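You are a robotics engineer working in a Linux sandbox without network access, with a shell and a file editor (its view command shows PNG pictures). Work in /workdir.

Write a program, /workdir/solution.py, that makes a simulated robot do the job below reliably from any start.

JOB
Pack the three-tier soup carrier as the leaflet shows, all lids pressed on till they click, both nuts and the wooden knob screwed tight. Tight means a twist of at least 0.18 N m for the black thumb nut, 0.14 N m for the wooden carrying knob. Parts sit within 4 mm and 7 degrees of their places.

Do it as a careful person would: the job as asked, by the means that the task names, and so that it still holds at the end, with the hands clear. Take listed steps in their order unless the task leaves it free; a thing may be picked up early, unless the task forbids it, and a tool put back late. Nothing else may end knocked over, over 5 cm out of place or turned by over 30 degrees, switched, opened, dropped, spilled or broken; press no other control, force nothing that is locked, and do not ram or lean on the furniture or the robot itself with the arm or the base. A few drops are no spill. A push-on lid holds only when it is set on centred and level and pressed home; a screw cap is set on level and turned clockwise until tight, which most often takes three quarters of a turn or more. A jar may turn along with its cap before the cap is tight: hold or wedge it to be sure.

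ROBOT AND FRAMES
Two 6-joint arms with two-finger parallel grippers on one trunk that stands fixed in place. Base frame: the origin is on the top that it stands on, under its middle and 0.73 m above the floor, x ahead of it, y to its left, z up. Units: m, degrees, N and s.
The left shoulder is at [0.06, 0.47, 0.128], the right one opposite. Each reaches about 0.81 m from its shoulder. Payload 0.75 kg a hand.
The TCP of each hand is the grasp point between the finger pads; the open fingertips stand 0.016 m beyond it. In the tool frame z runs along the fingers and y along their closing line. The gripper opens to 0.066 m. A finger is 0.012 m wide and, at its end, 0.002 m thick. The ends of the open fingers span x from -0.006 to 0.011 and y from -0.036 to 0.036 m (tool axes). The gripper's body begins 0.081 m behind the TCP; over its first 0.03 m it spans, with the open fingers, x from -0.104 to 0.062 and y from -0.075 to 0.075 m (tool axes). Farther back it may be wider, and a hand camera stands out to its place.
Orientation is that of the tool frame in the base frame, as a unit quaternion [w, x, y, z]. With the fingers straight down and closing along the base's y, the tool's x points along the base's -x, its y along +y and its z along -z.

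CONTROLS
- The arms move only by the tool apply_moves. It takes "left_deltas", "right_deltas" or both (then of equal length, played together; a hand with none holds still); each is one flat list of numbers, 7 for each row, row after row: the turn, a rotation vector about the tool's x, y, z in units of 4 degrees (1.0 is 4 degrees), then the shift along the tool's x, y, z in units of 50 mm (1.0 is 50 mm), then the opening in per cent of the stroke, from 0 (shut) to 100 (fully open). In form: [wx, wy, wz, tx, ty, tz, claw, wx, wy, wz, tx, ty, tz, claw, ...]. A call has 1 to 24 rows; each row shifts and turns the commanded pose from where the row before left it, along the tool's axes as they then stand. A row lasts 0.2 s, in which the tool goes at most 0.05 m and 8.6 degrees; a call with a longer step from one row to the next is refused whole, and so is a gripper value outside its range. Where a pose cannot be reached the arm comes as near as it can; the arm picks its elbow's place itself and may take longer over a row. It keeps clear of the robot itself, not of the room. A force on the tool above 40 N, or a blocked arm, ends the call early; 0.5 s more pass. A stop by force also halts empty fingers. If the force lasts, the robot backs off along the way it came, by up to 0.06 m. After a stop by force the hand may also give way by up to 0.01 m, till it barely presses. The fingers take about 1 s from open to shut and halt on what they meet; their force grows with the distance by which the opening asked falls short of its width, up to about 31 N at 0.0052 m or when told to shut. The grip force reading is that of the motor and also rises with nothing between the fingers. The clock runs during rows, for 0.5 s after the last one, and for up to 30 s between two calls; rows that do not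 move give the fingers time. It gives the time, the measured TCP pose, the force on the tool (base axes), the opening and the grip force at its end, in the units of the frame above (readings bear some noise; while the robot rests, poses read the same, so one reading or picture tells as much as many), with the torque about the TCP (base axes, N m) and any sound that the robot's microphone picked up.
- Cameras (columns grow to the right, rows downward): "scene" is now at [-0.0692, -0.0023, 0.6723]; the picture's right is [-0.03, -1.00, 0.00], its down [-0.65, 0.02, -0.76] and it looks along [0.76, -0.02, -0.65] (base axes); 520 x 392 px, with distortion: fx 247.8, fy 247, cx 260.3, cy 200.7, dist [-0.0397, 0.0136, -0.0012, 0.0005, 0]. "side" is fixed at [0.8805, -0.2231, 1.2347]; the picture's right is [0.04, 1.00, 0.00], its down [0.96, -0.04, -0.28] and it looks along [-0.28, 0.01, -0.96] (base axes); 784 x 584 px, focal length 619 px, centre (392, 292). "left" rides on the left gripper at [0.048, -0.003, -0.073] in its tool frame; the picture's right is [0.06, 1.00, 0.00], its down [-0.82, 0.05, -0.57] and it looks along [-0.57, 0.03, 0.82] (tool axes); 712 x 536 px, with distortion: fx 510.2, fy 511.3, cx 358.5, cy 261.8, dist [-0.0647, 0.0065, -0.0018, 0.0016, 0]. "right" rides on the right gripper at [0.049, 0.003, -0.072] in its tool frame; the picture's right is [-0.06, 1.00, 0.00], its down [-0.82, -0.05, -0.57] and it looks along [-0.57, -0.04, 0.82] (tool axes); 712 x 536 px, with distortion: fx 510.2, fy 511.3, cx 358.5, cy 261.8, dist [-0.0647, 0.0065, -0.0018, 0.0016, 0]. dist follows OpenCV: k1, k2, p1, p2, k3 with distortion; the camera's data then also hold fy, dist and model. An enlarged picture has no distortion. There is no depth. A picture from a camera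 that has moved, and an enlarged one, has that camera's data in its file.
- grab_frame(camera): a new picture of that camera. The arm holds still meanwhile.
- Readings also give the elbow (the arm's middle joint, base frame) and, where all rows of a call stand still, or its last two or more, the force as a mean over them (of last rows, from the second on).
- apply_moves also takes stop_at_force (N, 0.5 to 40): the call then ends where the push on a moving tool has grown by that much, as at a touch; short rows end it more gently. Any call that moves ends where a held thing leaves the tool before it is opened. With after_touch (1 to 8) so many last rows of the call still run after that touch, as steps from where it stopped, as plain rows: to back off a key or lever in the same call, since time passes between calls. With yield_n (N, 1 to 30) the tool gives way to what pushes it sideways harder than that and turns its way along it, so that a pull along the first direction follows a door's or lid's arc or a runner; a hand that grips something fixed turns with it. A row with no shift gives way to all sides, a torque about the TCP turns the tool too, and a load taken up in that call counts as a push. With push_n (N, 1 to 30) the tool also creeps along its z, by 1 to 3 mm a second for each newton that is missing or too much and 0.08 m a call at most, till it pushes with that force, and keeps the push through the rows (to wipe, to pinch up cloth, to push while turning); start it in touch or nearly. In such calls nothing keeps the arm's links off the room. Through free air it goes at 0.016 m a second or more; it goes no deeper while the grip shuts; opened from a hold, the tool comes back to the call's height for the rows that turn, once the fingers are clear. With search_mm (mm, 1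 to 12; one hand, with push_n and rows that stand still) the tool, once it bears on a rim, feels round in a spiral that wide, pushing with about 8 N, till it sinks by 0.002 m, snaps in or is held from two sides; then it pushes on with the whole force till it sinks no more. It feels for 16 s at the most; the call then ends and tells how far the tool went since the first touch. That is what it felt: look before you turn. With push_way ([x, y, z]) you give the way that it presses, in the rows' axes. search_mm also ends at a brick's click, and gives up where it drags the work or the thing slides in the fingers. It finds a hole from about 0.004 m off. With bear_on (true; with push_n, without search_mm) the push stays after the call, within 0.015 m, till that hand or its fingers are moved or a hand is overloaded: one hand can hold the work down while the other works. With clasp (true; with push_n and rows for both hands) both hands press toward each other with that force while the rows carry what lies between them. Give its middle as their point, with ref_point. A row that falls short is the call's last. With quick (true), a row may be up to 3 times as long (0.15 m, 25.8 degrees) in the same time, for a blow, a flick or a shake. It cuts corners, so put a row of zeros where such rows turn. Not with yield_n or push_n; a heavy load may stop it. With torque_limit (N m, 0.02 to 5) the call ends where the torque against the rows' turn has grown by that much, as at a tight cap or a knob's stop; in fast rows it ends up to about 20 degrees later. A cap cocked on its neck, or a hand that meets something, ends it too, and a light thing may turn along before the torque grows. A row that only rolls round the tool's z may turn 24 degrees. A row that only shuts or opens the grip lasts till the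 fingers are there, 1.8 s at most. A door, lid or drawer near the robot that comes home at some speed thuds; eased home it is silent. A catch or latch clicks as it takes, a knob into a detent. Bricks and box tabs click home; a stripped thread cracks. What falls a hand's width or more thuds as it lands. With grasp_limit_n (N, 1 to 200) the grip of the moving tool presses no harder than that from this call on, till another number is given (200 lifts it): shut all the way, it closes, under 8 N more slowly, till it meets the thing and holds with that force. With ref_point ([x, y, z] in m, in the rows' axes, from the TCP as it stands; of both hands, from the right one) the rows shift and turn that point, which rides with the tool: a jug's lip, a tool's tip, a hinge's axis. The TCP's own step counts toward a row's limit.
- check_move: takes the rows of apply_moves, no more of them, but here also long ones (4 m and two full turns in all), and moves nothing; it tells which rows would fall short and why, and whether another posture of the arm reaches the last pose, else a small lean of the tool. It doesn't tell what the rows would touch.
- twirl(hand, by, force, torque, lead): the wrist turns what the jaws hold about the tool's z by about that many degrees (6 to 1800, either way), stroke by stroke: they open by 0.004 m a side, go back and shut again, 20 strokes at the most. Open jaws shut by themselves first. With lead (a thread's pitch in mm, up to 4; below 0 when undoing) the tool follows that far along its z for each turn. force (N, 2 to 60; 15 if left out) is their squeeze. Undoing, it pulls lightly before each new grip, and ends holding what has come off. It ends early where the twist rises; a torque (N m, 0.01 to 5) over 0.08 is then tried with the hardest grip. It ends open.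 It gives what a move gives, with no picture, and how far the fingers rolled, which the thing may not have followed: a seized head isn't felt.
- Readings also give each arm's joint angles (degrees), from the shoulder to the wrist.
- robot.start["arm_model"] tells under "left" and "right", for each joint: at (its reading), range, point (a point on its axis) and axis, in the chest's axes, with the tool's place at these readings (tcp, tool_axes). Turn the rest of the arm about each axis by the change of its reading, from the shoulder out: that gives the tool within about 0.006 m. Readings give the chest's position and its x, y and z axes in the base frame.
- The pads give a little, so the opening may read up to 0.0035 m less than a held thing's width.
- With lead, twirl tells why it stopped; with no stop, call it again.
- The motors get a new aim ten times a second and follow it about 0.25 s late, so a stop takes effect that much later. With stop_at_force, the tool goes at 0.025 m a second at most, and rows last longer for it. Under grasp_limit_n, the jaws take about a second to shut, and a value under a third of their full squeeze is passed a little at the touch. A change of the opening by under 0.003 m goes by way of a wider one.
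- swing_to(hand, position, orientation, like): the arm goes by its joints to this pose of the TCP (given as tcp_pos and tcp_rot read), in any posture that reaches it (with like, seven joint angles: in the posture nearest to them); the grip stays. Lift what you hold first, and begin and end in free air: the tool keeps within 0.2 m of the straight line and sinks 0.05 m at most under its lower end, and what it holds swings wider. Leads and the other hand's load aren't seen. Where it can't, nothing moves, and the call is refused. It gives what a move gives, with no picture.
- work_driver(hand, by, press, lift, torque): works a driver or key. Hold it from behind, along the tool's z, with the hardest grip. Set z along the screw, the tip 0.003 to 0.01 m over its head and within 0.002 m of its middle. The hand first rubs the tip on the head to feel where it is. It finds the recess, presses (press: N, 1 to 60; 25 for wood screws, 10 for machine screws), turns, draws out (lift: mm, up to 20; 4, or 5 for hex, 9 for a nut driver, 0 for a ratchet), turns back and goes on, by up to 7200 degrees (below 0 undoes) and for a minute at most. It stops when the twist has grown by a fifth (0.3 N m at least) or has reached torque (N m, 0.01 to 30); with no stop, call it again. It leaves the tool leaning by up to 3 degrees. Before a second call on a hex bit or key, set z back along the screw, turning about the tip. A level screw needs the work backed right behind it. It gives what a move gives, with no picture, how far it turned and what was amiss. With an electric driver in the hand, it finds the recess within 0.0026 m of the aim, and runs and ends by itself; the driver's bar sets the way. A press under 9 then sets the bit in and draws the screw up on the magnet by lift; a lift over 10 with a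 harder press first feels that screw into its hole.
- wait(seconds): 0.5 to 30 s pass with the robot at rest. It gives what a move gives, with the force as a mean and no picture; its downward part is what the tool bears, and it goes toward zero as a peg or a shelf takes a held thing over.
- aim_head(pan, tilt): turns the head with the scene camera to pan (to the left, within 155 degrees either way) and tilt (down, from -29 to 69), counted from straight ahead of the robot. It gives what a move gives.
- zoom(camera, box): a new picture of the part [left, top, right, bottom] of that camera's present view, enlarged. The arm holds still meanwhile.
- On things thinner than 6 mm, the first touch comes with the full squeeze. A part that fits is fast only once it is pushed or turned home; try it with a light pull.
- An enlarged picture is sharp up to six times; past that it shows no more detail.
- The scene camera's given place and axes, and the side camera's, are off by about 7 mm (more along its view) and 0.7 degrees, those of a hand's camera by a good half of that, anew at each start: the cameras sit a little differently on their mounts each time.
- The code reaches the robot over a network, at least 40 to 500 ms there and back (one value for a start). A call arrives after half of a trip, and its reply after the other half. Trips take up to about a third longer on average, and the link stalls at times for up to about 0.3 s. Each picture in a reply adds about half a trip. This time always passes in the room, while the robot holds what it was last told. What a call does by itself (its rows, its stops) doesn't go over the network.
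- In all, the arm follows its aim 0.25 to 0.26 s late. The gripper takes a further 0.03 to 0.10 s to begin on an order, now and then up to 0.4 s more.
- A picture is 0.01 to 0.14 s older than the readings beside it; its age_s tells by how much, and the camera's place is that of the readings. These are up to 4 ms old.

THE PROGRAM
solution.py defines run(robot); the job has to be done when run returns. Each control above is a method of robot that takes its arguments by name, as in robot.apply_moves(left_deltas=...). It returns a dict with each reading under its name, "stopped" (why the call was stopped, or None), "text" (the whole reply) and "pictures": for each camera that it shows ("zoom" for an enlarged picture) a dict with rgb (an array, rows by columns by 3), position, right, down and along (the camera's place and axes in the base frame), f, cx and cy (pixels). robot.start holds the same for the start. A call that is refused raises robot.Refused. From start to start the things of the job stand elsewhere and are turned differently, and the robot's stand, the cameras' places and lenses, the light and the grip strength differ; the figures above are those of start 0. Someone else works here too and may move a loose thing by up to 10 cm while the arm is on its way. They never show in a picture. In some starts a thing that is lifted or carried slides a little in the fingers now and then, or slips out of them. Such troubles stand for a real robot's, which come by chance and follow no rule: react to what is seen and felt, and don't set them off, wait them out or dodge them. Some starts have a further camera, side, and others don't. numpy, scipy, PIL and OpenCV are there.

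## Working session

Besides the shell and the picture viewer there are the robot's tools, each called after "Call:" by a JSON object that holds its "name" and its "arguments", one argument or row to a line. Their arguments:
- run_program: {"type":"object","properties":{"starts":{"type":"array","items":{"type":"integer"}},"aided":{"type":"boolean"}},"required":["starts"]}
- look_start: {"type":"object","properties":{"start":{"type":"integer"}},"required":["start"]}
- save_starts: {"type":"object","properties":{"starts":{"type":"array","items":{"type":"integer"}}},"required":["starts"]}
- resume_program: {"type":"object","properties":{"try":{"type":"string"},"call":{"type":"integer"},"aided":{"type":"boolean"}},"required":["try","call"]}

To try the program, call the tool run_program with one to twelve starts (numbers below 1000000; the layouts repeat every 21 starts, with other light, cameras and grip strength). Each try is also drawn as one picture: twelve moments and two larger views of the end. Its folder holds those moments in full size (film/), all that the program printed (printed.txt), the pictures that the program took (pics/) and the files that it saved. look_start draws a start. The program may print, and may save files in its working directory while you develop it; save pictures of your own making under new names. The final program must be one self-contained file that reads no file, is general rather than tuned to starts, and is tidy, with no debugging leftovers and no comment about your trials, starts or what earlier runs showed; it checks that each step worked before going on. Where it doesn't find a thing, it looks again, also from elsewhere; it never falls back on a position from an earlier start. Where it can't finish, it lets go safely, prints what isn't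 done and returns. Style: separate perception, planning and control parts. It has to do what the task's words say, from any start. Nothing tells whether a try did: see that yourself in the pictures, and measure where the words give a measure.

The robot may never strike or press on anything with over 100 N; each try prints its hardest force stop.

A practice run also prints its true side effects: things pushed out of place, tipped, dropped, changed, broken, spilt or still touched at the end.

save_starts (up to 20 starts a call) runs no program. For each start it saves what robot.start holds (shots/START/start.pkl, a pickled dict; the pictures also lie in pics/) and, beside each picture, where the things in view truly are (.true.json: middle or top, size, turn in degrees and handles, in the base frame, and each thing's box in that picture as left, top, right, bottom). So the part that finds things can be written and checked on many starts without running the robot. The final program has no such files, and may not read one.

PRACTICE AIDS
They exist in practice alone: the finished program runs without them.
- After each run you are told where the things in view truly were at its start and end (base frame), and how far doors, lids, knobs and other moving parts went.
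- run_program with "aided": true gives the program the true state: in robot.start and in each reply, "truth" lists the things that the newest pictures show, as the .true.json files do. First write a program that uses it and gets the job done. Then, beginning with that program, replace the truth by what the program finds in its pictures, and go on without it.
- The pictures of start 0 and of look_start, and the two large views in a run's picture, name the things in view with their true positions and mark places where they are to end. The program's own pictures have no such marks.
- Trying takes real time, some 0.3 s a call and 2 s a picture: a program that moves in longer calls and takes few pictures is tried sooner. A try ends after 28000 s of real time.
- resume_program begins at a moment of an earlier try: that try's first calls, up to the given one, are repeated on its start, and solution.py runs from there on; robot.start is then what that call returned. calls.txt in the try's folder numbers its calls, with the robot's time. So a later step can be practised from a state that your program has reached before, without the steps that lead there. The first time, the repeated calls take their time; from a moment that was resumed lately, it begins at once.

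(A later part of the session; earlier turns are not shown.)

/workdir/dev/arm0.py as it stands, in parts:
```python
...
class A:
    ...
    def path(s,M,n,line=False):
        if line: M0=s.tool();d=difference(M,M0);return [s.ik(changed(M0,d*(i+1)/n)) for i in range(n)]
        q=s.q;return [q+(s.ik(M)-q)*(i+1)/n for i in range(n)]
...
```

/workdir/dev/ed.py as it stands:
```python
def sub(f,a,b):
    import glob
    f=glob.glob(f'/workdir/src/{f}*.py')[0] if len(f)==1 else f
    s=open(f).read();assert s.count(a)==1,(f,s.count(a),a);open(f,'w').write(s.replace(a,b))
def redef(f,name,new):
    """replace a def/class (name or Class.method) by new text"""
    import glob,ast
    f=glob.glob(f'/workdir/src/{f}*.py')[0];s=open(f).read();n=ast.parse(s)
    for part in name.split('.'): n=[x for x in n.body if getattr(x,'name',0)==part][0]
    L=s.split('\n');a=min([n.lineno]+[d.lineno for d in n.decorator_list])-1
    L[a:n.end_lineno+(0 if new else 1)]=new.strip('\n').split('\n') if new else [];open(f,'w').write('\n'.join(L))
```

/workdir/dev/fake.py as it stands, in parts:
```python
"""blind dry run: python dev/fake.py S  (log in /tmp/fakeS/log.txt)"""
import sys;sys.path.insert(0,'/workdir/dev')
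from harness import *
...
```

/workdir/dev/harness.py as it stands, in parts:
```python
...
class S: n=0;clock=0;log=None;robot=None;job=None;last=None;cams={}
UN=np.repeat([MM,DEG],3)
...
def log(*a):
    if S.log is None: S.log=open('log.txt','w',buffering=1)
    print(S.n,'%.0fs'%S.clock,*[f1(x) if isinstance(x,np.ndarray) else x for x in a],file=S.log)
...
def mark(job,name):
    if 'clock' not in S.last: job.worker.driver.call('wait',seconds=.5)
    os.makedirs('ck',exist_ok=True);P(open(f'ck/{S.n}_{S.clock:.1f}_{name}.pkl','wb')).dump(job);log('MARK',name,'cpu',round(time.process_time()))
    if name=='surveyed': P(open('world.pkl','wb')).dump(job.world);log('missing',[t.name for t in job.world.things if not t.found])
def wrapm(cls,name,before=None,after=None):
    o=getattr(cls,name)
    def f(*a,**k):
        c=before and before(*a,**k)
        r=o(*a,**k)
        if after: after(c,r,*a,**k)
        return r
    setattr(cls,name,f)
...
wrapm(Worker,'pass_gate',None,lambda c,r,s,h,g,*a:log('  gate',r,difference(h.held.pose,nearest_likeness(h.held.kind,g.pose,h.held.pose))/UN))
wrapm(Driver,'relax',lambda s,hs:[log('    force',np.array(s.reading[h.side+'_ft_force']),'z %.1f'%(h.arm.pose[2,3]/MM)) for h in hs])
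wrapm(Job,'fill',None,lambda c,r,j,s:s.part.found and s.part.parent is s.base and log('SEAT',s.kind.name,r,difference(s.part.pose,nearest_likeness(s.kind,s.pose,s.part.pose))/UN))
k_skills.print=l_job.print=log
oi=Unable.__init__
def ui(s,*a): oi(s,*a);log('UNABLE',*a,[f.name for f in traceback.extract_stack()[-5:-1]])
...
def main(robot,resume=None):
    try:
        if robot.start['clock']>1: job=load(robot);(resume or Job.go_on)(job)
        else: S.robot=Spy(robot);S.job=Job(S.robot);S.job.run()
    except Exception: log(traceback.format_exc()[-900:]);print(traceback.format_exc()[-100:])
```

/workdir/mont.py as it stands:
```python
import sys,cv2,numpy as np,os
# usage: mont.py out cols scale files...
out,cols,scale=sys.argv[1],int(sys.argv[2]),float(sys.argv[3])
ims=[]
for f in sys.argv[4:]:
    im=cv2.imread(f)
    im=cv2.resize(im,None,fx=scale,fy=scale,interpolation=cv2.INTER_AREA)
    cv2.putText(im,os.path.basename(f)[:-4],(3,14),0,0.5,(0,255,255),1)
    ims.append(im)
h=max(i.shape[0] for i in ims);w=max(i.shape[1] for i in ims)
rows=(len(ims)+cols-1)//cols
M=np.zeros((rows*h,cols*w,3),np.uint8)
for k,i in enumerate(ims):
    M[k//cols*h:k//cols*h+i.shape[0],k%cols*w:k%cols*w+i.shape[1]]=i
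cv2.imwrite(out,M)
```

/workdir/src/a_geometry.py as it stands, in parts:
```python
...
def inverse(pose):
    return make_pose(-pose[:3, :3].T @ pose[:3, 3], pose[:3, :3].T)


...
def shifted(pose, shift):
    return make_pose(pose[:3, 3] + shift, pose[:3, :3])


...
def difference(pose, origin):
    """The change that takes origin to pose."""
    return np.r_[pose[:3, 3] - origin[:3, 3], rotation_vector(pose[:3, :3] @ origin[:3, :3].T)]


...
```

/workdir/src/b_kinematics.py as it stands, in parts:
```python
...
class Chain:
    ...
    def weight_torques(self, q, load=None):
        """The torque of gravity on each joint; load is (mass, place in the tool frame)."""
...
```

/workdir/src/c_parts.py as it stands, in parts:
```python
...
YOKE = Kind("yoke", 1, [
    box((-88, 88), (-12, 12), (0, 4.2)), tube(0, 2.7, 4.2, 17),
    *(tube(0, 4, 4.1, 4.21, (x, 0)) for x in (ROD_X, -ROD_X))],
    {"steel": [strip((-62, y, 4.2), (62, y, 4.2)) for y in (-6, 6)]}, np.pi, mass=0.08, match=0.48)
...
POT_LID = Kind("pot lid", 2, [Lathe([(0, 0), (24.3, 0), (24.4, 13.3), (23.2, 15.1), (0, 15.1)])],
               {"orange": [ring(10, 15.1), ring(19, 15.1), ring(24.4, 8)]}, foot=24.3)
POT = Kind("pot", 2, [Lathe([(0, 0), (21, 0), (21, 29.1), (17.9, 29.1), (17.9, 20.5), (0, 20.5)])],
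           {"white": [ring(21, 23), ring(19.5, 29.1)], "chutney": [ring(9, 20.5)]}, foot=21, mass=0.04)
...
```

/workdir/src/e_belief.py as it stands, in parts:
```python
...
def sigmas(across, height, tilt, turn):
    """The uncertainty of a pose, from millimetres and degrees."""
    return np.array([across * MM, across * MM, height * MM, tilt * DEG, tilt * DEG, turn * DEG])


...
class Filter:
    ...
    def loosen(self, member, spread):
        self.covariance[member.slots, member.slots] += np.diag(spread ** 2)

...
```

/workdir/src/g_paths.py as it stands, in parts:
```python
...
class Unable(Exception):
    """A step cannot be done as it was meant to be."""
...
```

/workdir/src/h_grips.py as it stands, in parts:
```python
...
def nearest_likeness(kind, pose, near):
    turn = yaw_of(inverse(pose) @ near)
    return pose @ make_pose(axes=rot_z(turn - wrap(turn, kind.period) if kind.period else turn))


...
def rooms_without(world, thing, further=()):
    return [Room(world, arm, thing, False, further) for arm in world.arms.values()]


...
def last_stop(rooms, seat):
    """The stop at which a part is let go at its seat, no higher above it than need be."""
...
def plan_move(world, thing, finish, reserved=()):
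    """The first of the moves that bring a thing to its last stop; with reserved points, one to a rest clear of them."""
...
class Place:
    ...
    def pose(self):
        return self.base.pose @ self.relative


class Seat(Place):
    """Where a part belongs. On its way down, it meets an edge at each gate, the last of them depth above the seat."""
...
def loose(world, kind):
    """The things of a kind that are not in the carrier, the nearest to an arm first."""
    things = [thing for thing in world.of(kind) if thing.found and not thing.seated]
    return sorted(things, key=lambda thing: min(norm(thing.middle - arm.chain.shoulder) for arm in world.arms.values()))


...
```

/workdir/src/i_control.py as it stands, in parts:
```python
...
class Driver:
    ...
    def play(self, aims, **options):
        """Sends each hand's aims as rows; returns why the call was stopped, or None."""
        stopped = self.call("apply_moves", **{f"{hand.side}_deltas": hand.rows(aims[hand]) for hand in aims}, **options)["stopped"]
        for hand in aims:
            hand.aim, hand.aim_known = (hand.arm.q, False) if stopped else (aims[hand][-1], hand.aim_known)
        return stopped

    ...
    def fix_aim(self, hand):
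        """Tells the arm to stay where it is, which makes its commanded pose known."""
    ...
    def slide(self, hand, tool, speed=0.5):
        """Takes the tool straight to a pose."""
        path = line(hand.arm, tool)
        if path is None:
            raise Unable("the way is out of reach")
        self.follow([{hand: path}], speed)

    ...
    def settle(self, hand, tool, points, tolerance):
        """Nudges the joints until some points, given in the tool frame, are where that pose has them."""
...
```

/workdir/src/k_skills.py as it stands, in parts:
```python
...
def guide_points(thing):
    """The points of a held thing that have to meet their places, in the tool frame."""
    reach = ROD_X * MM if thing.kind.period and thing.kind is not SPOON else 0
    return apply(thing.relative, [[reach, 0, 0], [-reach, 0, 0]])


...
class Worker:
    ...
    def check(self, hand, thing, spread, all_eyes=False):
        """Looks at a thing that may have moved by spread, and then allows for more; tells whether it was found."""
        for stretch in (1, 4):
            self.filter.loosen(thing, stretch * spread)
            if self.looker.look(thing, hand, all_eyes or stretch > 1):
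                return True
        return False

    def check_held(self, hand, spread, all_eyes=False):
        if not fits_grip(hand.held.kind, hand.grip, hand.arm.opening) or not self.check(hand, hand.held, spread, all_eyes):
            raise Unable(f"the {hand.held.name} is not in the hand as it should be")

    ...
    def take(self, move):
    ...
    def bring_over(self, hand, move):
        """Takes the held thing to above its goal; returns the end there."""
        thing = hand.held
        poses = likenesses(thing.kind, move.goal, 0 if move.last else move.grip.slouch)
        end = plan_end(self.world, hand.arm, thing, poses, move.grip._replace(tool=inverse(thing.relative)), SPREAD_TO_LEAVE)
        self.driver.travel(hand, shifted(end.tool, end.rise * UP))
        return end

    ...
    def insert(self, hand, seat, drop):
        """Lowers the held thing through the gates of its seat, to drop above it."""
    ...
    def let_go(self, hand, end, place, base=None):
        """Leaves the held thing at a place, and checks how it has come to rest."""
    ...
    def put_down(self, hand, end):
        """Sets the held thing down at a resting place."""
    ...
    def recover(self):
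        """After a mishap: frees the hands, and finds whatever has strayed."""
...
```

Call:
{"name": "run_program", "arguments": {
  "starts": [0,1,3,5]
}}

```text
start 0: the program ran to its end; ended at 499 s after 233 calls; force stops 0; side effects: none; picture: runs/021_start0/film.png
truly, at the start (base frame, m): carrier frame middle [0.51, -0.05, 0.093], turned 90.0 degrees; blue tin middle [0.445, -0.41, 0.034], turned 90.0 degrees; green tin middle [0.63, -0.45, 0.034], turned -112.0 degrees; red soup tin middle [0.372, 0.348, 0.034], turned -65.0 degrees; mini roll middle [0.371, -0.11, 0.015], turned -133.0 degrees; mini roll middle [0.441, -0.202, 0.024], turned 17.0 degrees; mini roll middle [0.715, -0.258, 0.015], turned 21.0 degrees; mini roll middle [0.326, -0.276, 0.015], turned 127.0 degrees; chutney pot middle [0.582, -0.276, 0.024], turned -179.0 degrees; oil phial middle [0.667, 0.199, 0.028], turned 148.0 degrees; chutney pot middle [0.555, -0.204, 0.024], turned 90.0 degrees; oil phial middle [0.505, 0.239, 0.028], turned 171.0 degrees; carrier yoke middle [0.467, 0.143, 0.026], turned 180.0 degrees; carrier spoon middle [0.544, 0.217, 0.083], turned 90.0 degrees; chutney lid middle [0.664, -0.118, 0.008], turned 25.0 degrees; chutney lid middle [0.64, -0.203, 0.017], turned 90.0 degrees
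truly, at the end (base frame, m): carrier frame middle [0.391, -0.085, 0.093], turned 120.0 degrees; blue tin middle [0.391, -0.085, 0.033], turned -60.0 degrees; green tin middle [0.63, -0.45, 0.034], turned -113.0 degrees; red soup tin middle [0.372, 0.348, 0.034], turned -65.0 degrees; mini roll middle [0.498, -0.275, 0.024], turned -153.0 degrees; mini roll middle [0.402, -0.051, 0.027], turned -59.0 degrees; mini roll middle [0.715, -0.258, 0.015], turned 21.0 degrees; mini roll middle [0.355, -0.075, 0.027], turned 82.0 degrees; chutney pot middle [0.582, -0.276, 0.024], turned -179.0 degrees; oil phial middle [0.667, 0.199, 0.028], turned 148.0 degrees; chutney pot middle [0.555, -0.204, 0.024], turned 90.0 degrees; oil phial middle [0.505, 0.239, 0.028], turned 171.0 degrees; carrier yoke middle [0.467, 0.143, 0.026], turned 180.0 degrees; carrier spoon middle [0.544, 0.217, 0.083], turned 90.0 degrees; chutney lid middle [0.664, -0.118, 0.008], turned 25.0 degrees; chutney lid middle [0.64, -0.203, 0.017], turned 90.0 degrees
rt.costs.min() == np.inf else 'place'} the {thing.name}")
g_paths.Unable: no hand can take the roll

start 1: the program ran to its end; ended at 376 s after 187 calls; force stops 0; side effects: none; picture: runs/021_start1/film.png
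truly, at the start (base frame, m): carrier frame middle [0.457, -0.067, 0.093], turned 88.0 degrees; blue tin middle [0.358, -0.437, 0.034], turned 163.0 degrees; green tin middle [0.561, -0.42, 0.034], turned 90.0 degrees; red soup tin middle [0.316, 0.367, 0.034], turned -119.0 degrees; mini roll middle [0.233, -0.304, 0.015], turned 171.0 degrees; mini roll middle [0.433, -0.231, 0.024], turned 28.0 degrees; mini roll middle [0.456, -0.316, 0.024], turned 93.0 degrees; mini roll middle [0.584, -0.096, 0.015], turned 2.0 degrees; chutney pot middle [0.661, -0.388, 0.02], turned -6.0 degrees; oil phial middle [0.589, 0.029, 0.019], turned -104.0 degrees; chutney pot middle [0.653, -0.071, 0.015], turned 102.0 degrees; oil phial middle [0.44, 0.32, 0.028], turned 115.0 degrees; carrier yoke middle [0.415, 0.105, 0.026], turned -180.0 degrees; carrier spoon middle [0.491, 0.18, 0.083], turned 90.0 degrees; chutney lid middle [0.568, -0.29, 0.017], turned 95.0 degrees; chutney lid middle [0.659, -0.147, 0.008], turned 1.0 degrees
truly, at the end (base frame, m): carrier frame middle [0.394, -0.093, 0.093], turned 118.0 degrees; blue tin middle [0.393, -0.094, 0.033], turned -62.0 degrees; green tin middle [0.561, -0.42, 0.034], turned 90.0 degrees; red soup tin middle [0.316, 0.367, 0.034], turned -119.0 degrees; mini roll middle [0.362, -0.085, 0.027], turned 170.0 degrees; mini roll middle [0.433, -0.231, 0.024], turned 28.0 degrees; mini roll middle [0.405, -0.064, 0.027], turned -56.0 degrees; mini roll middle [0.584, -0.096, 0.015], turned 2.0 degrees; chutney pot middle [0.661, -0.388, 0.02], turned -6.0 degrees; oil phial middle [0.589, 0.029, 0.019], turned -104.0 degrees; chutney pot middle [0.653, -0.071, 0.015], turned 102.0 degrees; oil phial middle [0.44,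 0.32, 0.028], turned 115.0 degrees; carrier yoke middle [0.415, 0.105, 0.026], turned -180.0 degrees; carrier spoon middle [0.491, 0.18, 0.083], turned 90.0 degrees; chutney lid middle [0.568, -0.29, 0.017], turned 95.0 degrees; chutney lid middle [0.659, -0.147, 0.008], turned 1.0 degrees
rt.costs.min() == np.inf else 'place'} the {thing.name}")
g_paths.Unable: no hand can take the roll

start 3: the program ran to its end; ended at 1156 s after 773 calls; force stops 0; side effects: carrier cap is still touched; picture: runs/021_start3/film.png
truly, at the start (base frame, m): carrier frame middle [0.51, -0.05, 0.093], turned 90.0 degrees; blue tin middle [0.385, -0.475, 0.034], turned 102.0 degrees; green tin middle [0.634, -0.449, 0.034], turned -107.0 degrees; red soup tin middle [0.347, 0.279, 0.032], turned 175.0 degrees; mini roll middle [0.34, -0.316, 0.015], turned 170.0 degrees; mini roll middle [0.381, -0.181, 0.024], turned 131.0 degrees; mini roll middle [0.431, -0.33, 0.024], turned -81.0 degrees; mini roll middle [0.474, -0.205, 0.024], turned 90.0 degrees; chutney pot middle [0.54, -0.18, 0.024], turned 34.0 degrees; oil phial middle [0.387, -0.118, 0.019], turned -29.0 degrees; chutney pot middle [0.674, -0.018, 0.015], turned -67.0 degrees; oil phial middle [0.509, 0.281, 0.028], turned 9.0 degrees; carrier yoke middle [0.466, 0.113, 0.026], turned -179.0 degrees; carrier spoon middle [0.541, 0.19, 0.083], turned 91.0 degrees; chutney lid middle [0.64, -0.273, 0.017], turned 90.0 degrees; chutney lid middle [0.633, -0.192, 0.017], turned 78.0 degrees
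truly, at the end (base frame, m): carrier frame middle [0.405, -0.085, 0.093], turned 121.0 degrees; blue tin middle [0.406, -0.084, 0.033], turned -59.0 degrees; green tin middle [0.405, -0.083, 0.079], turned -59.0 degrees; red soup tin middle [0.347, 0.279, 0.032], turned 175.0 degrees; mini roll middle [0.373, -0.077, 0.027], turned 119.0 degrees; mini roll middle [0.395, -0.117, 0.027], turned 100.0 degrees; mini roll middle [0.416, -0.049, 0.027], turned 159.0 degrees; mini roll middle [0.441, -0.093, 0.027], turned -95.0 degrees; chutney pot middle [0.391, -0.057, 0.073], turned 91.0 degrees; oil phial middle [0.536, -0.292, 0.028], turned -59.0 degrees; chutney pot middle [0.42, -0.106, 0.073], turned -73.0 degrees; oil phial middle [0.509, 0.281, 0.028], turned 9.0 degrees; carrier yoke middle [0.466, 0.113, 0.026], turned -179.0 degrees; carrier spoon middle [0.541, 0.19, 0.083], turned 91.0 degrees; chutney lid middle [0.393, -0.053, 0.123], turned 177.0 degrees; chutney lid middle [0.633, -0.192, 0.017], turned 78.0 degrees
le(f"there is nowhere to put the {thing.name}")
g_paths.Unable: there is nowhere to put the pot lid

start 5: the program ran to its end; ended at 695 s after 391 calls; force stops 0; side effects: none; picture: runs/021_start5/film.png
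truly, at the start (base frame, m): carrier frame middle [0.472, -0.006, 0.093], turned 88.0 degrees; blue tin middle [0.35, -0.396, 0.034], turned -92.0 degrees; green tin middle [0.557, -0.438, 0.034], turned -9.0 degrees; red soup tin middle [0.383, 0.415, 0.034], turned -174.0 degrees; mini roll middle [0.626, -0.308, 0.024], turned 174.0 degrees; mini roll middle [0.416, -0.214, 0.024], turned -81.0 degrees; mini roll middle [0.186, -0.228, 0.015], turned 136.0 degrees; mini roll middle [0.335, -0.068, 0.015], turned 92.0 degrees; chutney pot middle [0.534, -0.227, 0.024], turned 170.0 degrees; oil phial middle [0.335, 0.02, 0.019], turned -87.0 degrees; chutney pot middle [0.619, -0.015, 0.015], turned 167.0 degrees; oil phial middle [0.404, 0.208, 0.028], turned 32.0 degrees; carrier yoke middle [0.415, 0.155, 0.026], turned 180.0 degrees; carrier spoon middle [0.492, 0.23, 0.083], turned 90.0 degrees; chutney lid middle [0.636, -0.086, 0.008], turned -161.0 degrees; chutney lid middle [0.559, -0.143, 0.017], turned -100.0 degrees
truly, at the end (base frame, m): carrier frame middle [0.381, -0.033, 0.093], turned 143.0 degrees; blue tin middle [0.381, -0.034, 0.033], turned 144.0 degrees; green tin middle [0.557, -0.438, 0.034], turned -9.0 degrees; red soup tin middle [0.383, 0.415, 0.034], turned -174.0 degrees; mini roll middle [0.416, -0.029, 0.027], turned 40.0 degrees; mini roll middle [0.386, -0.068, 0.027], turned 152.0 degrees; mini roll middle [0.348, -0.041, 0.027], turned 175.0 degrees; mini roll middle [0.376, 0.0, 0.027], turned 20.0 degrees; chutney pot middle [0.534, -0.227, 0.024], turned 170.0 degrees; oil phial middle [0.471, -0.315, 0.028], turned -132.0 degrees; chutney pot middle [0.619, -0.015, 0.015], turned 167.0 degrees; oil phial middle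 [0.404, 0.208, 0.028], turned 32.0 degrees; carrier yoke middle [0.415, 0.155, 0.026], turned 180.0 degrees; carrier spoon middle [0.492, 0.23, 0.083], turned 90.0 degrees; chutney lid middle [0.636, -0.086, 0.008], turned -161.0 degrees; chutney lid middle [0.559, -0.143, 0.017], turned -100.0 degrees
                                       ~~~~^^^^^^
TypeError: 'NoneType' object is not subscriptable
```

```bash
cd /workdir; for s in 0 1 3 5; do echo == $s; ./lg 021 $s | grep -E 'MOVE|SEAT|PUSH|UNABLE|TEXT|REFUSED|Error|gate False'; done
```

```text
== 0
54 142s MOVE roll right pitch 10 at [0.6 0.0 23.9] cost 0.1/6.0 [376.0 -117.4 -0.0] tilt 0 -> [500.7 -283.6 9.0] rest
99 261s MOVE roll right pitch 10 at [0.6 0.0 23.9] cost 0.1/6.0 [503.5 -283.3 9.0] tilt 2 -> [500.7 -283.6 9.0] rest
119 298s MOVE blue tin right pitch 0 at [2.0 58.7 49.0] cost 0.2/2.4 [446.9 -418.7 8.9] tilt 0 -> [395.7 -92.8 8.1] SEAT
165 380s SEAT blue tin True [-0.9 -0.7 -0.7 -0.0 0.2 -0.0]
166 383s MOVE roll right pitch -15 at [4.0 0.0 22.3] cost 0.1/3.7 [329.3 -283.2 0.0] tilt 0 -> [362.5 -84.2 22.7] SEAT
200 439s SEAT roll True [-2.1 1.4 0.3 -0.2 -0.8 0.0]
201 442s MOVE roll right pitch -15 at [4.0 0.0 22.3] cost 0.1/4.0 [444.8 -210.3 9.1] tilt 0 -> [404.3 -60.6 22.3] SEAT
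233 497s SEAT roll False [2.7 1.8 0.6 0.1 -0.3 -0.0]
233 497s UNABLE no hand can take the roll ['persist', 'f', 'fill', 'plan_move']
233 497s UNABLE no hand can take the roll ['persist', 'f', 'fill', 'plan_move']
233 497s UNABLE no hand can take the roll ['persist', 'f', 'fill', 'plan_move']
233 497s UNABLE no hand can take the roll ['persist', 'f', 'fill', 'plan_move']
233 497s UNABLE no hand can take the roll ['persist', 'f', 'fill', 'plan_move']
233 497s UNABLE no hand can take the roll ['persist', 'f', 'fill', 'plan_move']
== 1
77 202s MOVE blue tin right pitch 0 at [2.0 58.7 49.0] cost 0.2/2.4 [362.8 -439.3 8.9] tilt 0 -> [399.9 -95.7 8.1] SEAT
127 278s SEAT blue tin True [-0.6 -1.5 -0.8 -0.1 0.1 -0.1]
128 280s MOVE roll right pitch -15 at [4.0 0.0 22.3] cost 0.3/3.9 [238.3 -306.2 0.0] tilt 0 -> [366.9 -86.9 22.4] SEAT
156 324s SEAT roll True [1.1 -0.5 0.1 -0.5 -1.2 -0.0]
157 326s MOVE roll right pitch -15 at [4.0 0.0 22.3] cost 0.1/4.0 [461.5 -318.7 9.0] tilt 0 -> [409.4 -64.6 22.3] SEAT
187 375s SEAT roll False [2.5 -1.9 0.7 -1.3 -0.6 0.0]
187 375s UNABLE no hand can take the roll ['persist', 'f', 'fill', 'plan_move']
187 375s UNABLE no hand can take the roll ['persist', 'f', 'fill', 'plan_move']
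187 375s UNABLE no hand can take the roll ['persist', 'f', 'fill', 'plan_move']
187 375s UNABLE no hand can take the roll ['persist', 'f', 'fill', 'plan_move']
187 375s UNABLE no hand can take the roll ['persist', 'f', 'fill', 'plan_move']
187 375s UNABLE no hand can take the roll ['persist', 'f', 'fill', 'plan_move']
== 3
54 128s MOVE roll right pitch 0 at [2.0 0.0 22.5] cost 0.1/6.1 [376.5 -184.6 9.0] tilt 0 -> [383.3 -238.8 9.0] rest
74 176s MOVE phial right pitch 10 at [0.6 0.0 42.9] cost 0.1/5.9 [382.7 -121.6 0.0] tilt 0 -> [530.0 -298.5 9.0] rest
121 259s MOVE phial right pitch 10 at [0.6 0.0 42.9] cost 0.1/5.9 [529.7 -296.2 9.2] tilt 0 -> [530.0 -298.5 9.0] rest
141 289s MOVE blue tin right pitch 0 at [2.0 58.7 49.0] cost 0.2/2.4 [378.5 -479.1 8.9] tilt 0 -> [400.5 -89.7 8.0] SEAT
187 356s SEAT blue tin True [1.6 0.6 -0.7 0.0 0.1 0.0]
188 358s MOVE roll right pitch -15 at [4.0 0.0 22.3] cost 0.1/3.7 [334.6 -319.3 0.0] tilt 0 -> [369.3 -80.6 22.2] SEAT
226 411s SEAT roll True [0.7 -1.7 0.0 -1.0 -2.9 0.0]
227 413s MOVE roll right pitch -15 at [4.0 0.0 22.3] cost 0.1/4.1 [425.8 -334.3 9.0] tilt 0 -> [410.6 -55.9 22.1] SEAT
234 419s UNABLE the roll is not where it was ['f', 'take', 'inspect', 'check_standing']
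237 423s MOVE roll right pitch -15 at [4.0 0.0 22.3] cost 0.1/4.1 [450.2 -414.8 9.0] tilt 0 -> [410.6 -55.9 22.2] SEAT
274 476s SEAT roll True [1.5 2.0 0.5 -0.2 -1.2 0.0]
275 477s MOVE roll right pitch -15 at [4.0 0.0 22.3] cost 0.1/3.7 [383.4 -236.2 9.0] tilt 2 -> [394.0 -121.8 22.3] SEAT
314 536s SEAT roll True [-1.9 -0.7 0.2 0.4 -1.1 -0.0]
315 538s MOVE roll right pitch -15 at [4.0 0.0 22.3] cost 0.2/3.9 [469.5 -209.4 9.0] tilt 0 -> [435.2 -97.1 22.2] SEAT
350 595s SEAT roll True [1.3 -0.5 -1.2 -0.1 1.2 0.0]
351 597s MOVE green tin right pitch 15 at [15.1 56.7 50.9] cost 0.2/2.4 [628.3 -454.7 9.0] tilt 0 -> [402.4 -88.7 53.1] SEAT
396 656s   gate False [1.6 2.4 -8.2 6.2 1.9 -0.8]
414 672s   gate False [3.1 5.9 -0.2 1.6 -2.6 0.2]
453 713s SEAT green tin True [-0.4 1.0 0.0 0.1 -0.0 -0.4]
454 715s MOVE pot right pitch 20 at [-0.9 0.0 30.7] cost 0.2/3.0 [536.1 -185.0 9.1] tilt 1 -> [387.8 -63.5 57.1] SEAT
486 760s   gate False [0.0 3.0 -2.1 4.2 2.3 -0.0]
503 780s SEAT pot True [1.2 1.0 0.6 0.2 0.1 0.0]
504 782s MOVE pot right pitch 57 at [-5.6 0.0 29.2] cost 2.4/9.0 [670.6 -23.5 -0.2] tilt 0 -> [412.7 -283.6 9.0] rest
538 839s MOVE pot right pitch 10 at [0.6 0.0 29.9] cost 0.1/3.4 [411.2 -278.8 9.0] tilt 1 -> [416.4 -111.6 57.1] SEAT
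581 897s SEAT pot True [0.4 1.0 0.9 -0.3 -0.1 -0.0]
582 899s MOVE pot lid right pitch 20 at [-0.9 0.0 20.7] cost 0.3/3.2 [635.4 -278.5 9.1] tilt 0 -> [388.8 -62.4 74.9] SEAT
625 962s   gate False [2.3 3.9 -0.6 -0.7 -0.3 -0.0]
639 978s   gate False [1.2 1.7 -0.5 -0.4 -0.3 -0.0]
654 994s   gate False [1.7 5.1 -1.0 -1.0 -0.3 -0.0]
669 1012s   gate False [1.5 4.2 -0.8 -0.9 -0.2 -0.0]
669 1012s UNABLE the pot lid does not go in ['persist', 'f', 'fill', 'insert']
681 1036s MOVE pot lid right pitch 20 at [-0.9 0.0 20.7] cost 0.3/3.2 [400.4 -278.7 9.3] tilt 1 -> [388.8 -62.5 75.0] SEAT
727 1102s   gate False [3.5 4.7 -0.8 -1.7 0.7 -0.0]
742 1119s   gate False [4.1 5.9 -0.5 -0.9 0.3 -0.0]
757 1136s   gate False [2.1 5.4 -0.4 -0.6 -0.1 -0.0]
772 1153s   gate False [2.0 3.7 -0.2 -0.8 -0.1 -0.0]
772 1153s UNABLE the pot lid does not go in ['persist', 'f', 'fill', 'insert']
773 1156s UNABLE there is nowhere to put the pot lid ['go_on', 'persist', 'recover', 'plan_rest']
773 1156s UNABLE there is nowhere to put the pot lid ['go_on', 'persist', 'recover', 'plan_rest']
773 1156s UNABLE there is nowhere to put the pot lid ['go_on', 'persist', 'recover', 'plan_rest']
773 1156s UNABLE there is nowhere to put the pot lid ['go_on', 'persist', 'recover', 'plan_rest']
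773 1156s UNABLE there is nowhere to put the pot lid ['go_on', 'persist', 'recover', 'plan_rest']
== 5
54 128s MOVE roll right pitch 10 at [0.6 0.0 23.9] cost 0.1/6.2 [334.4 -66.4 0.0] tilt 0 -> [339.3 -179.1 9.0] rest
72 181s MOVE phial right pitch 10 at [0.6 0.0 42.9] cost 0.2/7.2 [334.5 22.2 0.1] tilt 0 -> [471.3 -313.4 9.0] rest
115 261s MOVE roll right pitch 10 at [0.6 0.0 23.9] cost 0.1/6.2 [340.3 -179.1 9.3] tilt 1 -> [339.3 -179.1 9.0] rest
138 294s MOVE phial right pitch 0 at [2.0 0.0 41.5] cost 0.1/7.1 [472.7 -312.4 9.5] tilt 0 -> [471.3 -313.4 9.0] rest
157 320s MOVE blue tin right pitch 0 at [-2.0 58.7 49.0] cost 0.2/2.6 [350.2 -394.2 8.9] tilt 0 -> [380.8 -31.2 8.1] SEAT
199 375s SEAT blue tin True [0.4 -0.3 -0.7 0.1 0.0 0.5]
200 377s MOVE roll right pitch -10 at [3.4 0.0 22.5] cost 0.4/5.7 [185.9 -226.6 0.0] tilt 0 -> [347.6 -36.7 22.4] SEAT
230 418s SEAT roll True [0.1 -1.8 0.3 -0.3 -1.7 -0.0]
231 420s MOVE roll right pitch -15 at [4.0 0.0 22.3] cost 0.1/3.9 [340.7 -178.5 9.1] tilt 1 -> [375.9 1.9 22.2] SEAT
259 462s SEAT roll True [-0.7 -0.0 0.0 -1.2 -0.4 0.0]
260 463s MOVE roll right pitch 15 at [-0.1 0.0 24.4] cost 0.1/5.6 [415.8 -211.9 9.2] tilt 0 -> [386.3 -65.2 22.4] SEAT
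289 511s SEAT roll True [-0.8 -0.6 -0.1 -0.1 -0.6 0.0]
290 513s MOVE roll right pitch 20 at [-0.9 0.0 24.7] cost 0.2/4.1 [626.3 -305.5 9.0] tilt 0 -> [414.6 -26.4 22.3] SEAT
303 535s UNABLE there is no room or reach for the hand at the roll ['f', 'fill', 'bring_over', 'plan_end']
312 548s MOVE roll right pitch -15 at [4.0 0.0 22.3] cost 0.1/4.1 [398.0 -223.2 9.3] tilt 1 -> [414.6 -26.4 22.3] SEAT
342 589s UNABLE the roll is not where it was ['fill', 'let_go', 'inspect', 'check_standing']
342 589s UNABLE the place is out of reach ['recover', 'find_again', 'go_to_any', 'travel']
347 608s UNABLE the place is out of reach ['recover', 'find_again', 'go_to_any', 'travel']
347 608s UNABLE the place is out of reach ['recover', 'find_again', 'go_to_any', 'travel']
347 608s UNABLE the place is out of reach ['recover', 'find_again', 'go_to_any', 'travel']
391 694s UNABLE the roll is nowhere to be seen ['go_on', 'persist', 'recover', 'find_again']
TypeError: 'NoneType' object is not subscriptable
```

```bash
cd /workdir; ./lg 021 3 | awk '$1>=596 && $1<=640'; o=runs/021_start3; python mont.py /tmp/m.jpg 3 0.85 $o/ov/{612,613,614,625,627,628}.jpg || ls $o/ov | awk '$1+0>600 && $1+0<640' | tr '\n' ' '; python - <<'EOF'
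import os,glob,numpy as np
fs=sorted(glob.glob('/workdir/runs/021_start3/ov/*.jpg'),key=lambda f:int(os.path.basename(f)[:-4]))
n=np.array([int(os.path.basename(f)[:-4]) for f in fs]);t=np.array([os.path.getmtime(f) for f in fs])
d=np.diff(t)[np.diff(n)==1];print(len(fs),np.percentile(d,[10,50,90]),t[-1]-t[0],[round(np.median(x),1) for x in np.array_split(d,8)])
EOF
cut -d' ' -f4 $o/calls.txt | sort | uniq -c; grep MARK $o/log.txt | tail -1
```

```text
601 929s     settle 9 [-0.4 2.7 -4.1] -> [-0.5 4.2 0.8]
602 930s     fingers [47.1]
604 932s     see right pot lid ok q0.82 v0.91 s0.5 [0.1 -0.4 0.5 -0.2 0.2 0.0] +1
608 944s     see right pot lid ok q0.76 v0.92 s0.2 [0.1 -0.2 0.1 -0.1 -0.1 -0.0] +1
609 944s     see scene pot lid ok q0.72 v0.63 s1.3 [-1.4 0.3 1.5 0.4 0.5 -0.1] +4
610 944s     see left pot lid ok q0.75 v0.55 s1.8 [-0.5 2.0 1.1 0.3 0.2 -0.1] +4
612 947s     see right pot lid ok q0.77 v0.92 s0.5 [0.0 0.1 -0.2 -0.2 -0.1 0.0] +1
613 947s     see scene pot lid ok q0.76 v0.45 s0.6 [1.3 -0.3 -1.6 0.1 0.1 -0.0] +3
614 947s     see left pot lid ok q0.84 v0.34 s1.3 [-0.0 -1.9 -0.7 0.3 -0.2 -0.1] +3
623 960s     settle 9 [0.8 3.5 -3.2] -> [0.7 0.7 3.3]
625 962s     see right pot lid ok q0.75 v0.84 s0.9 [0.1 -0.1 -0.1 -1.2 -0.5 0.0] +1
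625 962s   gate False [2.3 3.9 -0.6 -0.7 -0.3 -0.0]
627 964s     see right pot lid ok q0.76 v0.92 s0.2 [-0.0 0.1 -0.1 0.0 0.0 -0.0] +0
628 964s     see scene pot lid ok q0.76 v0.42 s0.8 [1.1 -0.4 -1.3 0.1 0.0 0.0] +3
629 964s     see left pot lid ok q0.80 v0.32 s1.5 [-0.1 -1.9 -0.6 0.3 -0.2 -0.0] +3
637 976s     settle 8 [-1.4 2.9 -2.9] -> [-0.2 0.4 -1.2]
639 978s     see right pot lid ok q0.75 v0.92 s0.8 [0.1 -0.2 -0.0 -1.1 -0.4 0.0] +0
639 978s   gate False [1.2 1.7 -0.5 -0.4 -0.3 -0.0]
231 [0.83318009 1.1056149  1.44355822] 1297.9427785873413 [np.float64(1.1), np.float64(1.1), np.float64(1.2), np.float64(1.1), np.float64(1.3), np.float64(1.0), np.float64(0.9), np.float64(1.0)]
      1 aim_head
    501 apply_moves
    143 grab_frame
      2 swing_to
      9 wait
    117 zoom
582 899s MARK done cpu 94
```

View /tmp/m.jpg

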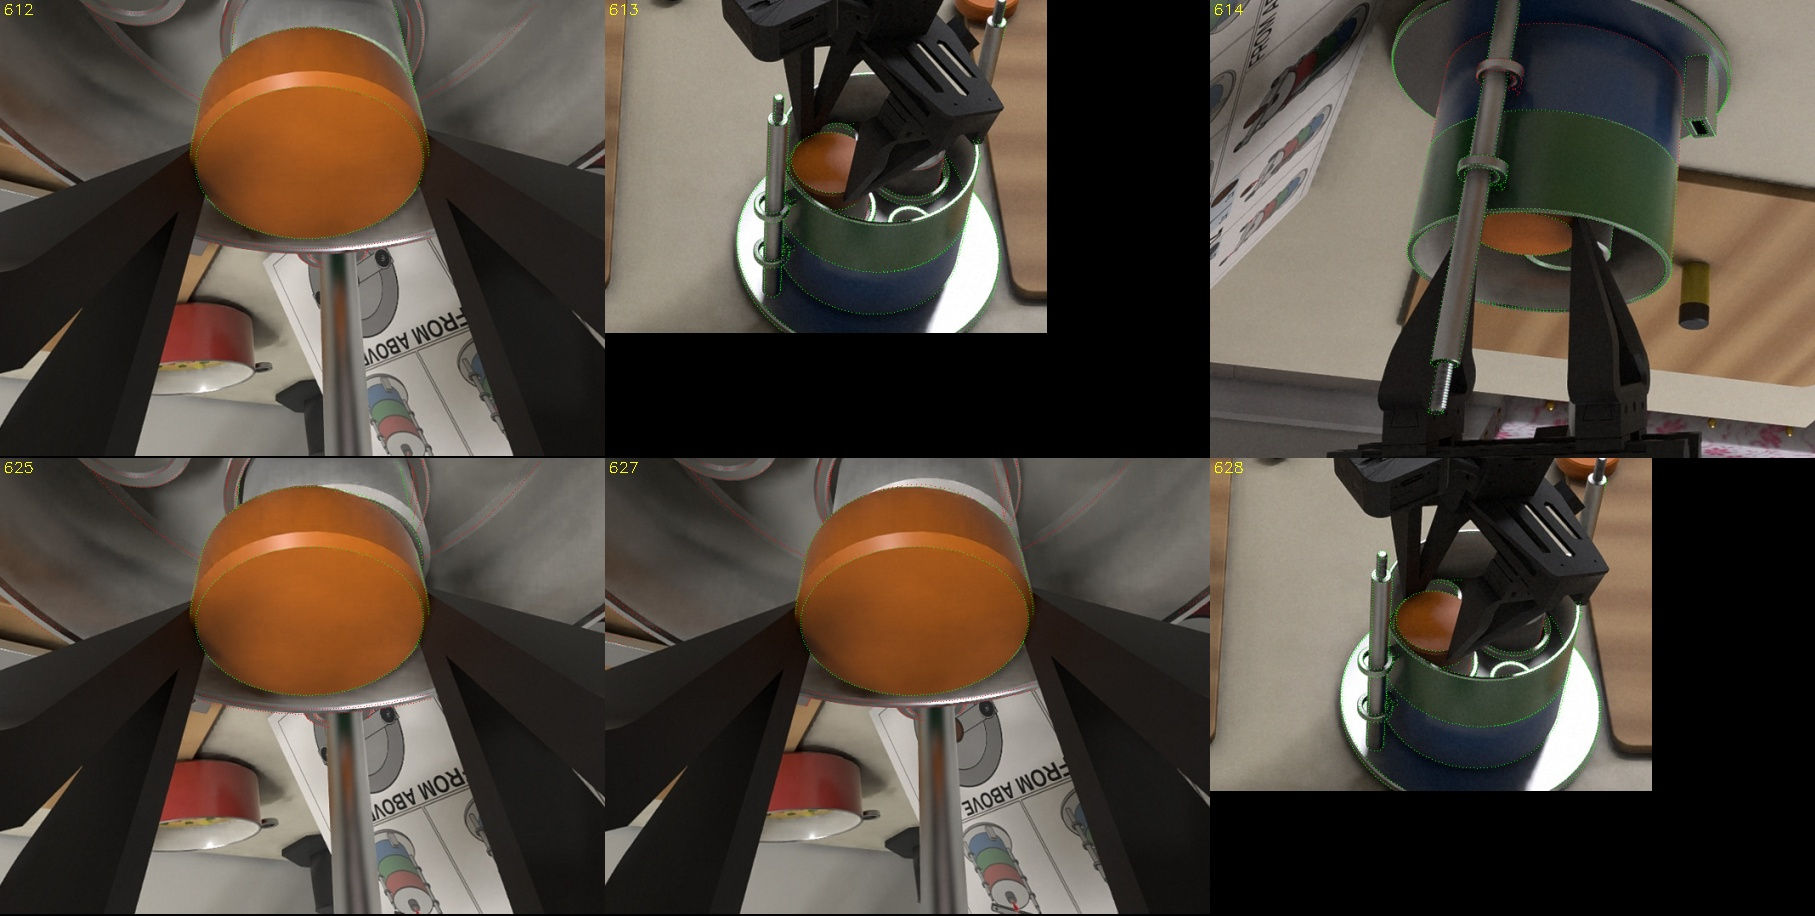

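```bash
cd /workdir; for s in 0 3 5; do echo == $s; ./lg 021 $s | grep -E 'settle' | cut -d' ' -f8- | head -22 | paste - - ; done
```

```text
== 0
1 [1.2 1.5 -0.4] -> [0.4 0.5 -0.1]	2 [1.8 -1.1 1.6] -> [0.4 -1.3 -0.2]
1 [0.4 -0.7 4.1] -> [0.7 -0.3 -0.3]	2 [0.4 -0.7 -2.2] -> [-0.4 0.6 -0.7]
1 [2.5 0.2 1.5] -> [0.8 0.5 0.9]	3 [2.9 0.5 -0.5] -> [0.5 0.3 0.4]
1 [1.9 1.0 -0.2] -> [1.1 0.4 0.4]	2 [1.8 0.7 -1.0] -> [0.5 0.4 0.2]
5 [0.3 2.0 -1.4] -> [0.2 -0.0 -0.4]	2 [0.7 0.8 2.3] -> [0.3 0.8 0.5]
4 [-0.7 -0.4 -3.8] -> [-0.6 0.8 -0.0]	2 [1.0 0.9 -0.7] -> [0.8 0.1 0.6]
2 [0.6 0.0 1.4] -> [0.6 0.1 0.0]	
== 3
2 [0.7 0.7 -2.6] -> [0.9 0.7 -0.8]	6 [2.0 2.1 -1.0] -> [-0.7 -0.8 -0.4]
2 [-1.0 0.0 -3.1] -> [0.8 0.1 0.4]	1 [0.5 -0.0 -2.5] -> [0.0 0.3 -2.2]
1 [2.2 0.8 -0.1] -> [0.7 0.8 -1.1]	4 [0.8 -0.1 -2.5] -> [-0.1 0.6 0.7]
6 [0.2 2.2 -1.6] -> [-0.6 -0.5 -0.4]	8 [-2.1 -0.4 1.6] -> [0.3 0.4 -0.3]
3 [-1.7 0.5 -1.5] -> [-0.8 0.7 0.1]	5 [1.0 2.0 -2.6] -> [-0.5 0.5 -1.1]
4 [-0.2 0.9 0.4] -> [0.0 0.2 -1.6]	1 [0.5 1.3 -2.3] -> [0.0 1.1 -1.6]
5 [1.2 1.4 -2.1] -> [0.9 0.6 0.3]	4 [0.5 -1.5 -4.2] -> [0.4 1.2 0.4]
3 [-1.7 -0.1 -0.4] -> [-0.0 0.3 -1.6]	2 [-0.6 -0.2 -2.4] -> [-0.3 0.9 -0.3]
5 [-0.1 0.6 -2.4] -> [1.2 -0.2 0.4]	1 [-1.4 0.8 -1.4] -> [-0.4 0.6 -0.9]
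2 [0.6 0.7 -1.5] -> [0.6 1.3 -0.8]	9 [1.1 0.8 -2.5] -> [1.6 1.8 2.8]
7 [1.6 0.1 -3.5] -> [0.3 0.8 -1.8]	5 [-1.8 2.1 -3.3] -> [-0.1 0.3 -0.8]
== 5
1 [1.9 0.4 -0.5] -> [1.1 0.3 0.1]	2 [1.5 -0.4 0.2] -> [0.7 0.4 0.5]
1 [-1.4 -0.9 0.4] -> [0.0 -0.2 0.9]	2 [0.2 1.4 -3.2] -> [-0.1 -0.6 -0.9]
2 [1.7 -0.2 -2.1] -> [0.7 0.1 0.9]	3 [-0.4 -1.4 -1.3] -> [0.0 -0.6 -0.6]
2 [0.6 -0.7 -2.1] -> [1.0 0.6 -0.1]	2 [-0.9 -1.1 -1.6] -> [-0.5 0.1 1.3]
2 [0.3 -1.6 -3.3] -> [0.3 0.1 1.2]	1 [-1.5 -1.8 1.3] -> [-0.5 -0.3 0.3]
3 [-1.6 -0.4 -2.0] -> [-0.1 -0.0 -1.9]	2 [-0.3 1.3 -1.3] -> [0.8 0.7 -0.3]
```

```bash
cd /workdir; ls runs/021_start3/ck | tr '\n' ' '; python - <<'EOF'
import sys;sys.path.insert(0,'/workdir/dev')
from ed import *
sub('/workdir/dev/harness.py',"oi=Unable.__init__","""def rec(c,r,s,aims,**k):
    with open('servo.pkl','ab') as f:
        for h in aims: pickle.dump(dict(n=S.n,t0=c[1],t=S.clock,side=h.side,q0=c[0][h][0],aim0=c[0][h][1],aims=np.array(aims[h]),q=h.arm.q,tau=h.arm.chain.weight_torques(h.arm.q,h.arm.load),who=[x.name for x in traceback.extract_stack()[-6:-1]],opt=k,ft=np.r_[s.reading[h.side+'_ft_force'],s.reading[h.side+'_ft_torque']]),f)
wrapm(Driver,'play',lambda s,aims,**k:({h:(h.arm.q,h.aim) for h in aims},S.clock),rec)
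oi=Unable.__init__""")
EOF
cat > solution.py <<'EOF'
import sys;sys.path.insert(0,'/workdir/dev')
from harness import *
def rel(t,seat): return difference(t.pose,nearest_likeness(t.kind,seat.pose,t.pose))/UN
def hover(w,hand,seat,off=(0,0,0)):
    t=hand.held;w.check_held(hand,sigmas(1,1,1.5,1.5),True)
    f=lambda:shifted(nearest_likeness(t.kind,seat.gates[-1].pose,t.pose),HOVER*UP+np.multiply(off,MM))@inverse(t.relative)
    w.driver.slide(hand,f());w.check_held(hand,sigmas(.3,.3,.4,.4),True);w.driver.settle(hand,f(),guide_points(t),.8*MM)
    log('HOVER',rel(t,seat))
def fetch(j,seat):
    w,W=j.worker,j.world
    while True:
        try:
            t=seat.part=seat.part or loose(W,seat.kind)[0]
            m=plan_move(W,t,last_stop(rooms_without(W,t),seat));hand=w.take(m);end=w.bring_over(hand,m)
            if m.last: return hand,end
            w.put_down(hand,end)
        except Unable as e:
            if 'no hand' in str(e): raise
            w.recover()
def search(w,hand,seat,force,mm=4):
    d=w.driver
    d.play({hand:[hand.aim]*2},push_n=force,search_mm=mm,push_way=(-hand.arm.pose[2,:3]).tolist());hand.aim_known=False
    log('F',np.array(d.reading[hand.side+'_ft_force']))
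    w.check(hand,hand.held,sigmas(.7,1.5,1.5,1),True);log('AFTER',rel(hand.held,seat));d.fix_aim(hand)
def exp(j):
    w,W=j.worker,j.world
    pot=loose(W,POT)[0];seat=Seat(POT_LID,pot,(0,0,17),12,1.2)
    hand,end=fetch(j,seat);hover(w,hand,seat);W.filter.loosen(pot,sigmas(1.5,.1,.1,0))
    search(w,hand,seat,20);w.let_go(hand,end,hand.held.pose,pot);seat.part.seated=True;log('END',rel(seat.part,seat))
    seat=Seat(YOKE,j.frame,(0,0,170),17,1.3)
    hand,end=fetch(j,seat);hover(w,hand,seat)
    search(w,hand,seat,8);w.let_go(hand,end,hand.held.pose,j.frame);seat.part.seated=True;log('END',rel(seat.part,seat))
    j.mark('yoke')
def run(robot): main(robot,exp)
EOF
```

```text
141_289.0_carried.pkl 188_358.4_done.pkl 227_412.9_done.pkl 275_477.3_done.pkl 315_537.5_done.pkl 351_596.8_done.pkl 454_715.0_done.pkl 504_782.0_done.pkl 54_127.5_surveyed.pkl 582_899.0_done.pkl 
```

Call:
{"name": "resume_program", "arguments": {
  "try": "021_start3",
  "call": 141
}}

```text
start 3: the program ran to its end; ended at 342 s after 42 calls; force stops 0; side effects: none; picture: runs/022_start3/film.png
truly, at the start (base frame, m): carrier frame middle [0.51, -0.05, 0.093], turned 90.0 degrees; blue tin middle [0.385, -0.475, 0.034], turned 102.0 degrees; green tin middle [0.634, -0.449, 0.034], turned -107.0 degrees; red soup tin middle [0.347, 0.279, 0.032], turned 175.0 degrees; mini roll middle [0.34, -0.316, 0.015], turned 170.0 degrees; mini roll middle [0.381, -0.181, 0.024], turned 131.0 degrees; mini roll middle [0.431, -0.33, 0.024], turned -81.0 degrees; mini roll middle [0.474, -0.205, 0.024], turned 90.0 degrees; chutney pot middle [0.54, -0.18, 0.024], turned 34.0 degrees; oil phial middle [0.387, -0.118, 0.019], turned -29.0 degrees; chutney pot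 middle [0.674, -0.018, 0.015], turned -67.0 degrees; oil phial middle [0.509, 0.281, 0.028], turned 9.0 degrees; carrier yoke middle [0.466, 0.113, 0.026], turned -179.0 degrees; carrier spoon middle [0.541, 0.19, 0.083], turned 91.0 degrees; chutney lid middle [0.64, -0.273, 0.017], turned 90.0 degrees; chutney lid middle [0.633, -0.192, 0.017], turned 78.0 degrees
truly, at the end (base frame, m): carrier frame middle [0.404, -0.086, 0.093], turned 121.0 degrees; blue tin middle [0.385, -0.478, 0.034], turned 102.0 degrees; green tin middle [0.634, -0.451, 0.034], turned -107.0 degrees; red soup tin middle [0.347, 0.279, 0.032], turned 175.0 degrees; mini roll middle [0.34, -0.316, 0.015], turned 170.0 degrees; mini roll middle [0.387, -0.235, 0.024], turned 116.0 degrees; mini roll middle [0.43, -0.333, 0.024], turned -81.0 degrees; mini roll middle [0.473, -0.208, 0.024], turned 90.0 degrees; chutney pot middle [0.535, -0.16, 0.022], turned -6.0 degrees; oil phial middle [0.535, -0.294, 0.028], turned -59.0 degrees; chutney pot middle [0.674, -0.018, 0.015], turned -67.0 degrees; oil phial middle [0.509, 0.281, 0.028], turned 9.0 degrees; carrier yoke middle [0.466, 0.113, 0.026], turned -179.0 degrees; carrier spoon middle [0.541, 0.19, 0.083], turned 91.0 degrees; chutney lid middle [0.541, -0.145, 0.024], turned 153.0 degrees; chutney lid middle [0.632, -0.195, 0.017], turned 78.0 degrees
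t(iter(self.looker.strays)).name} is not where it was")
g_paths.Unable: the pot is not where it was
```

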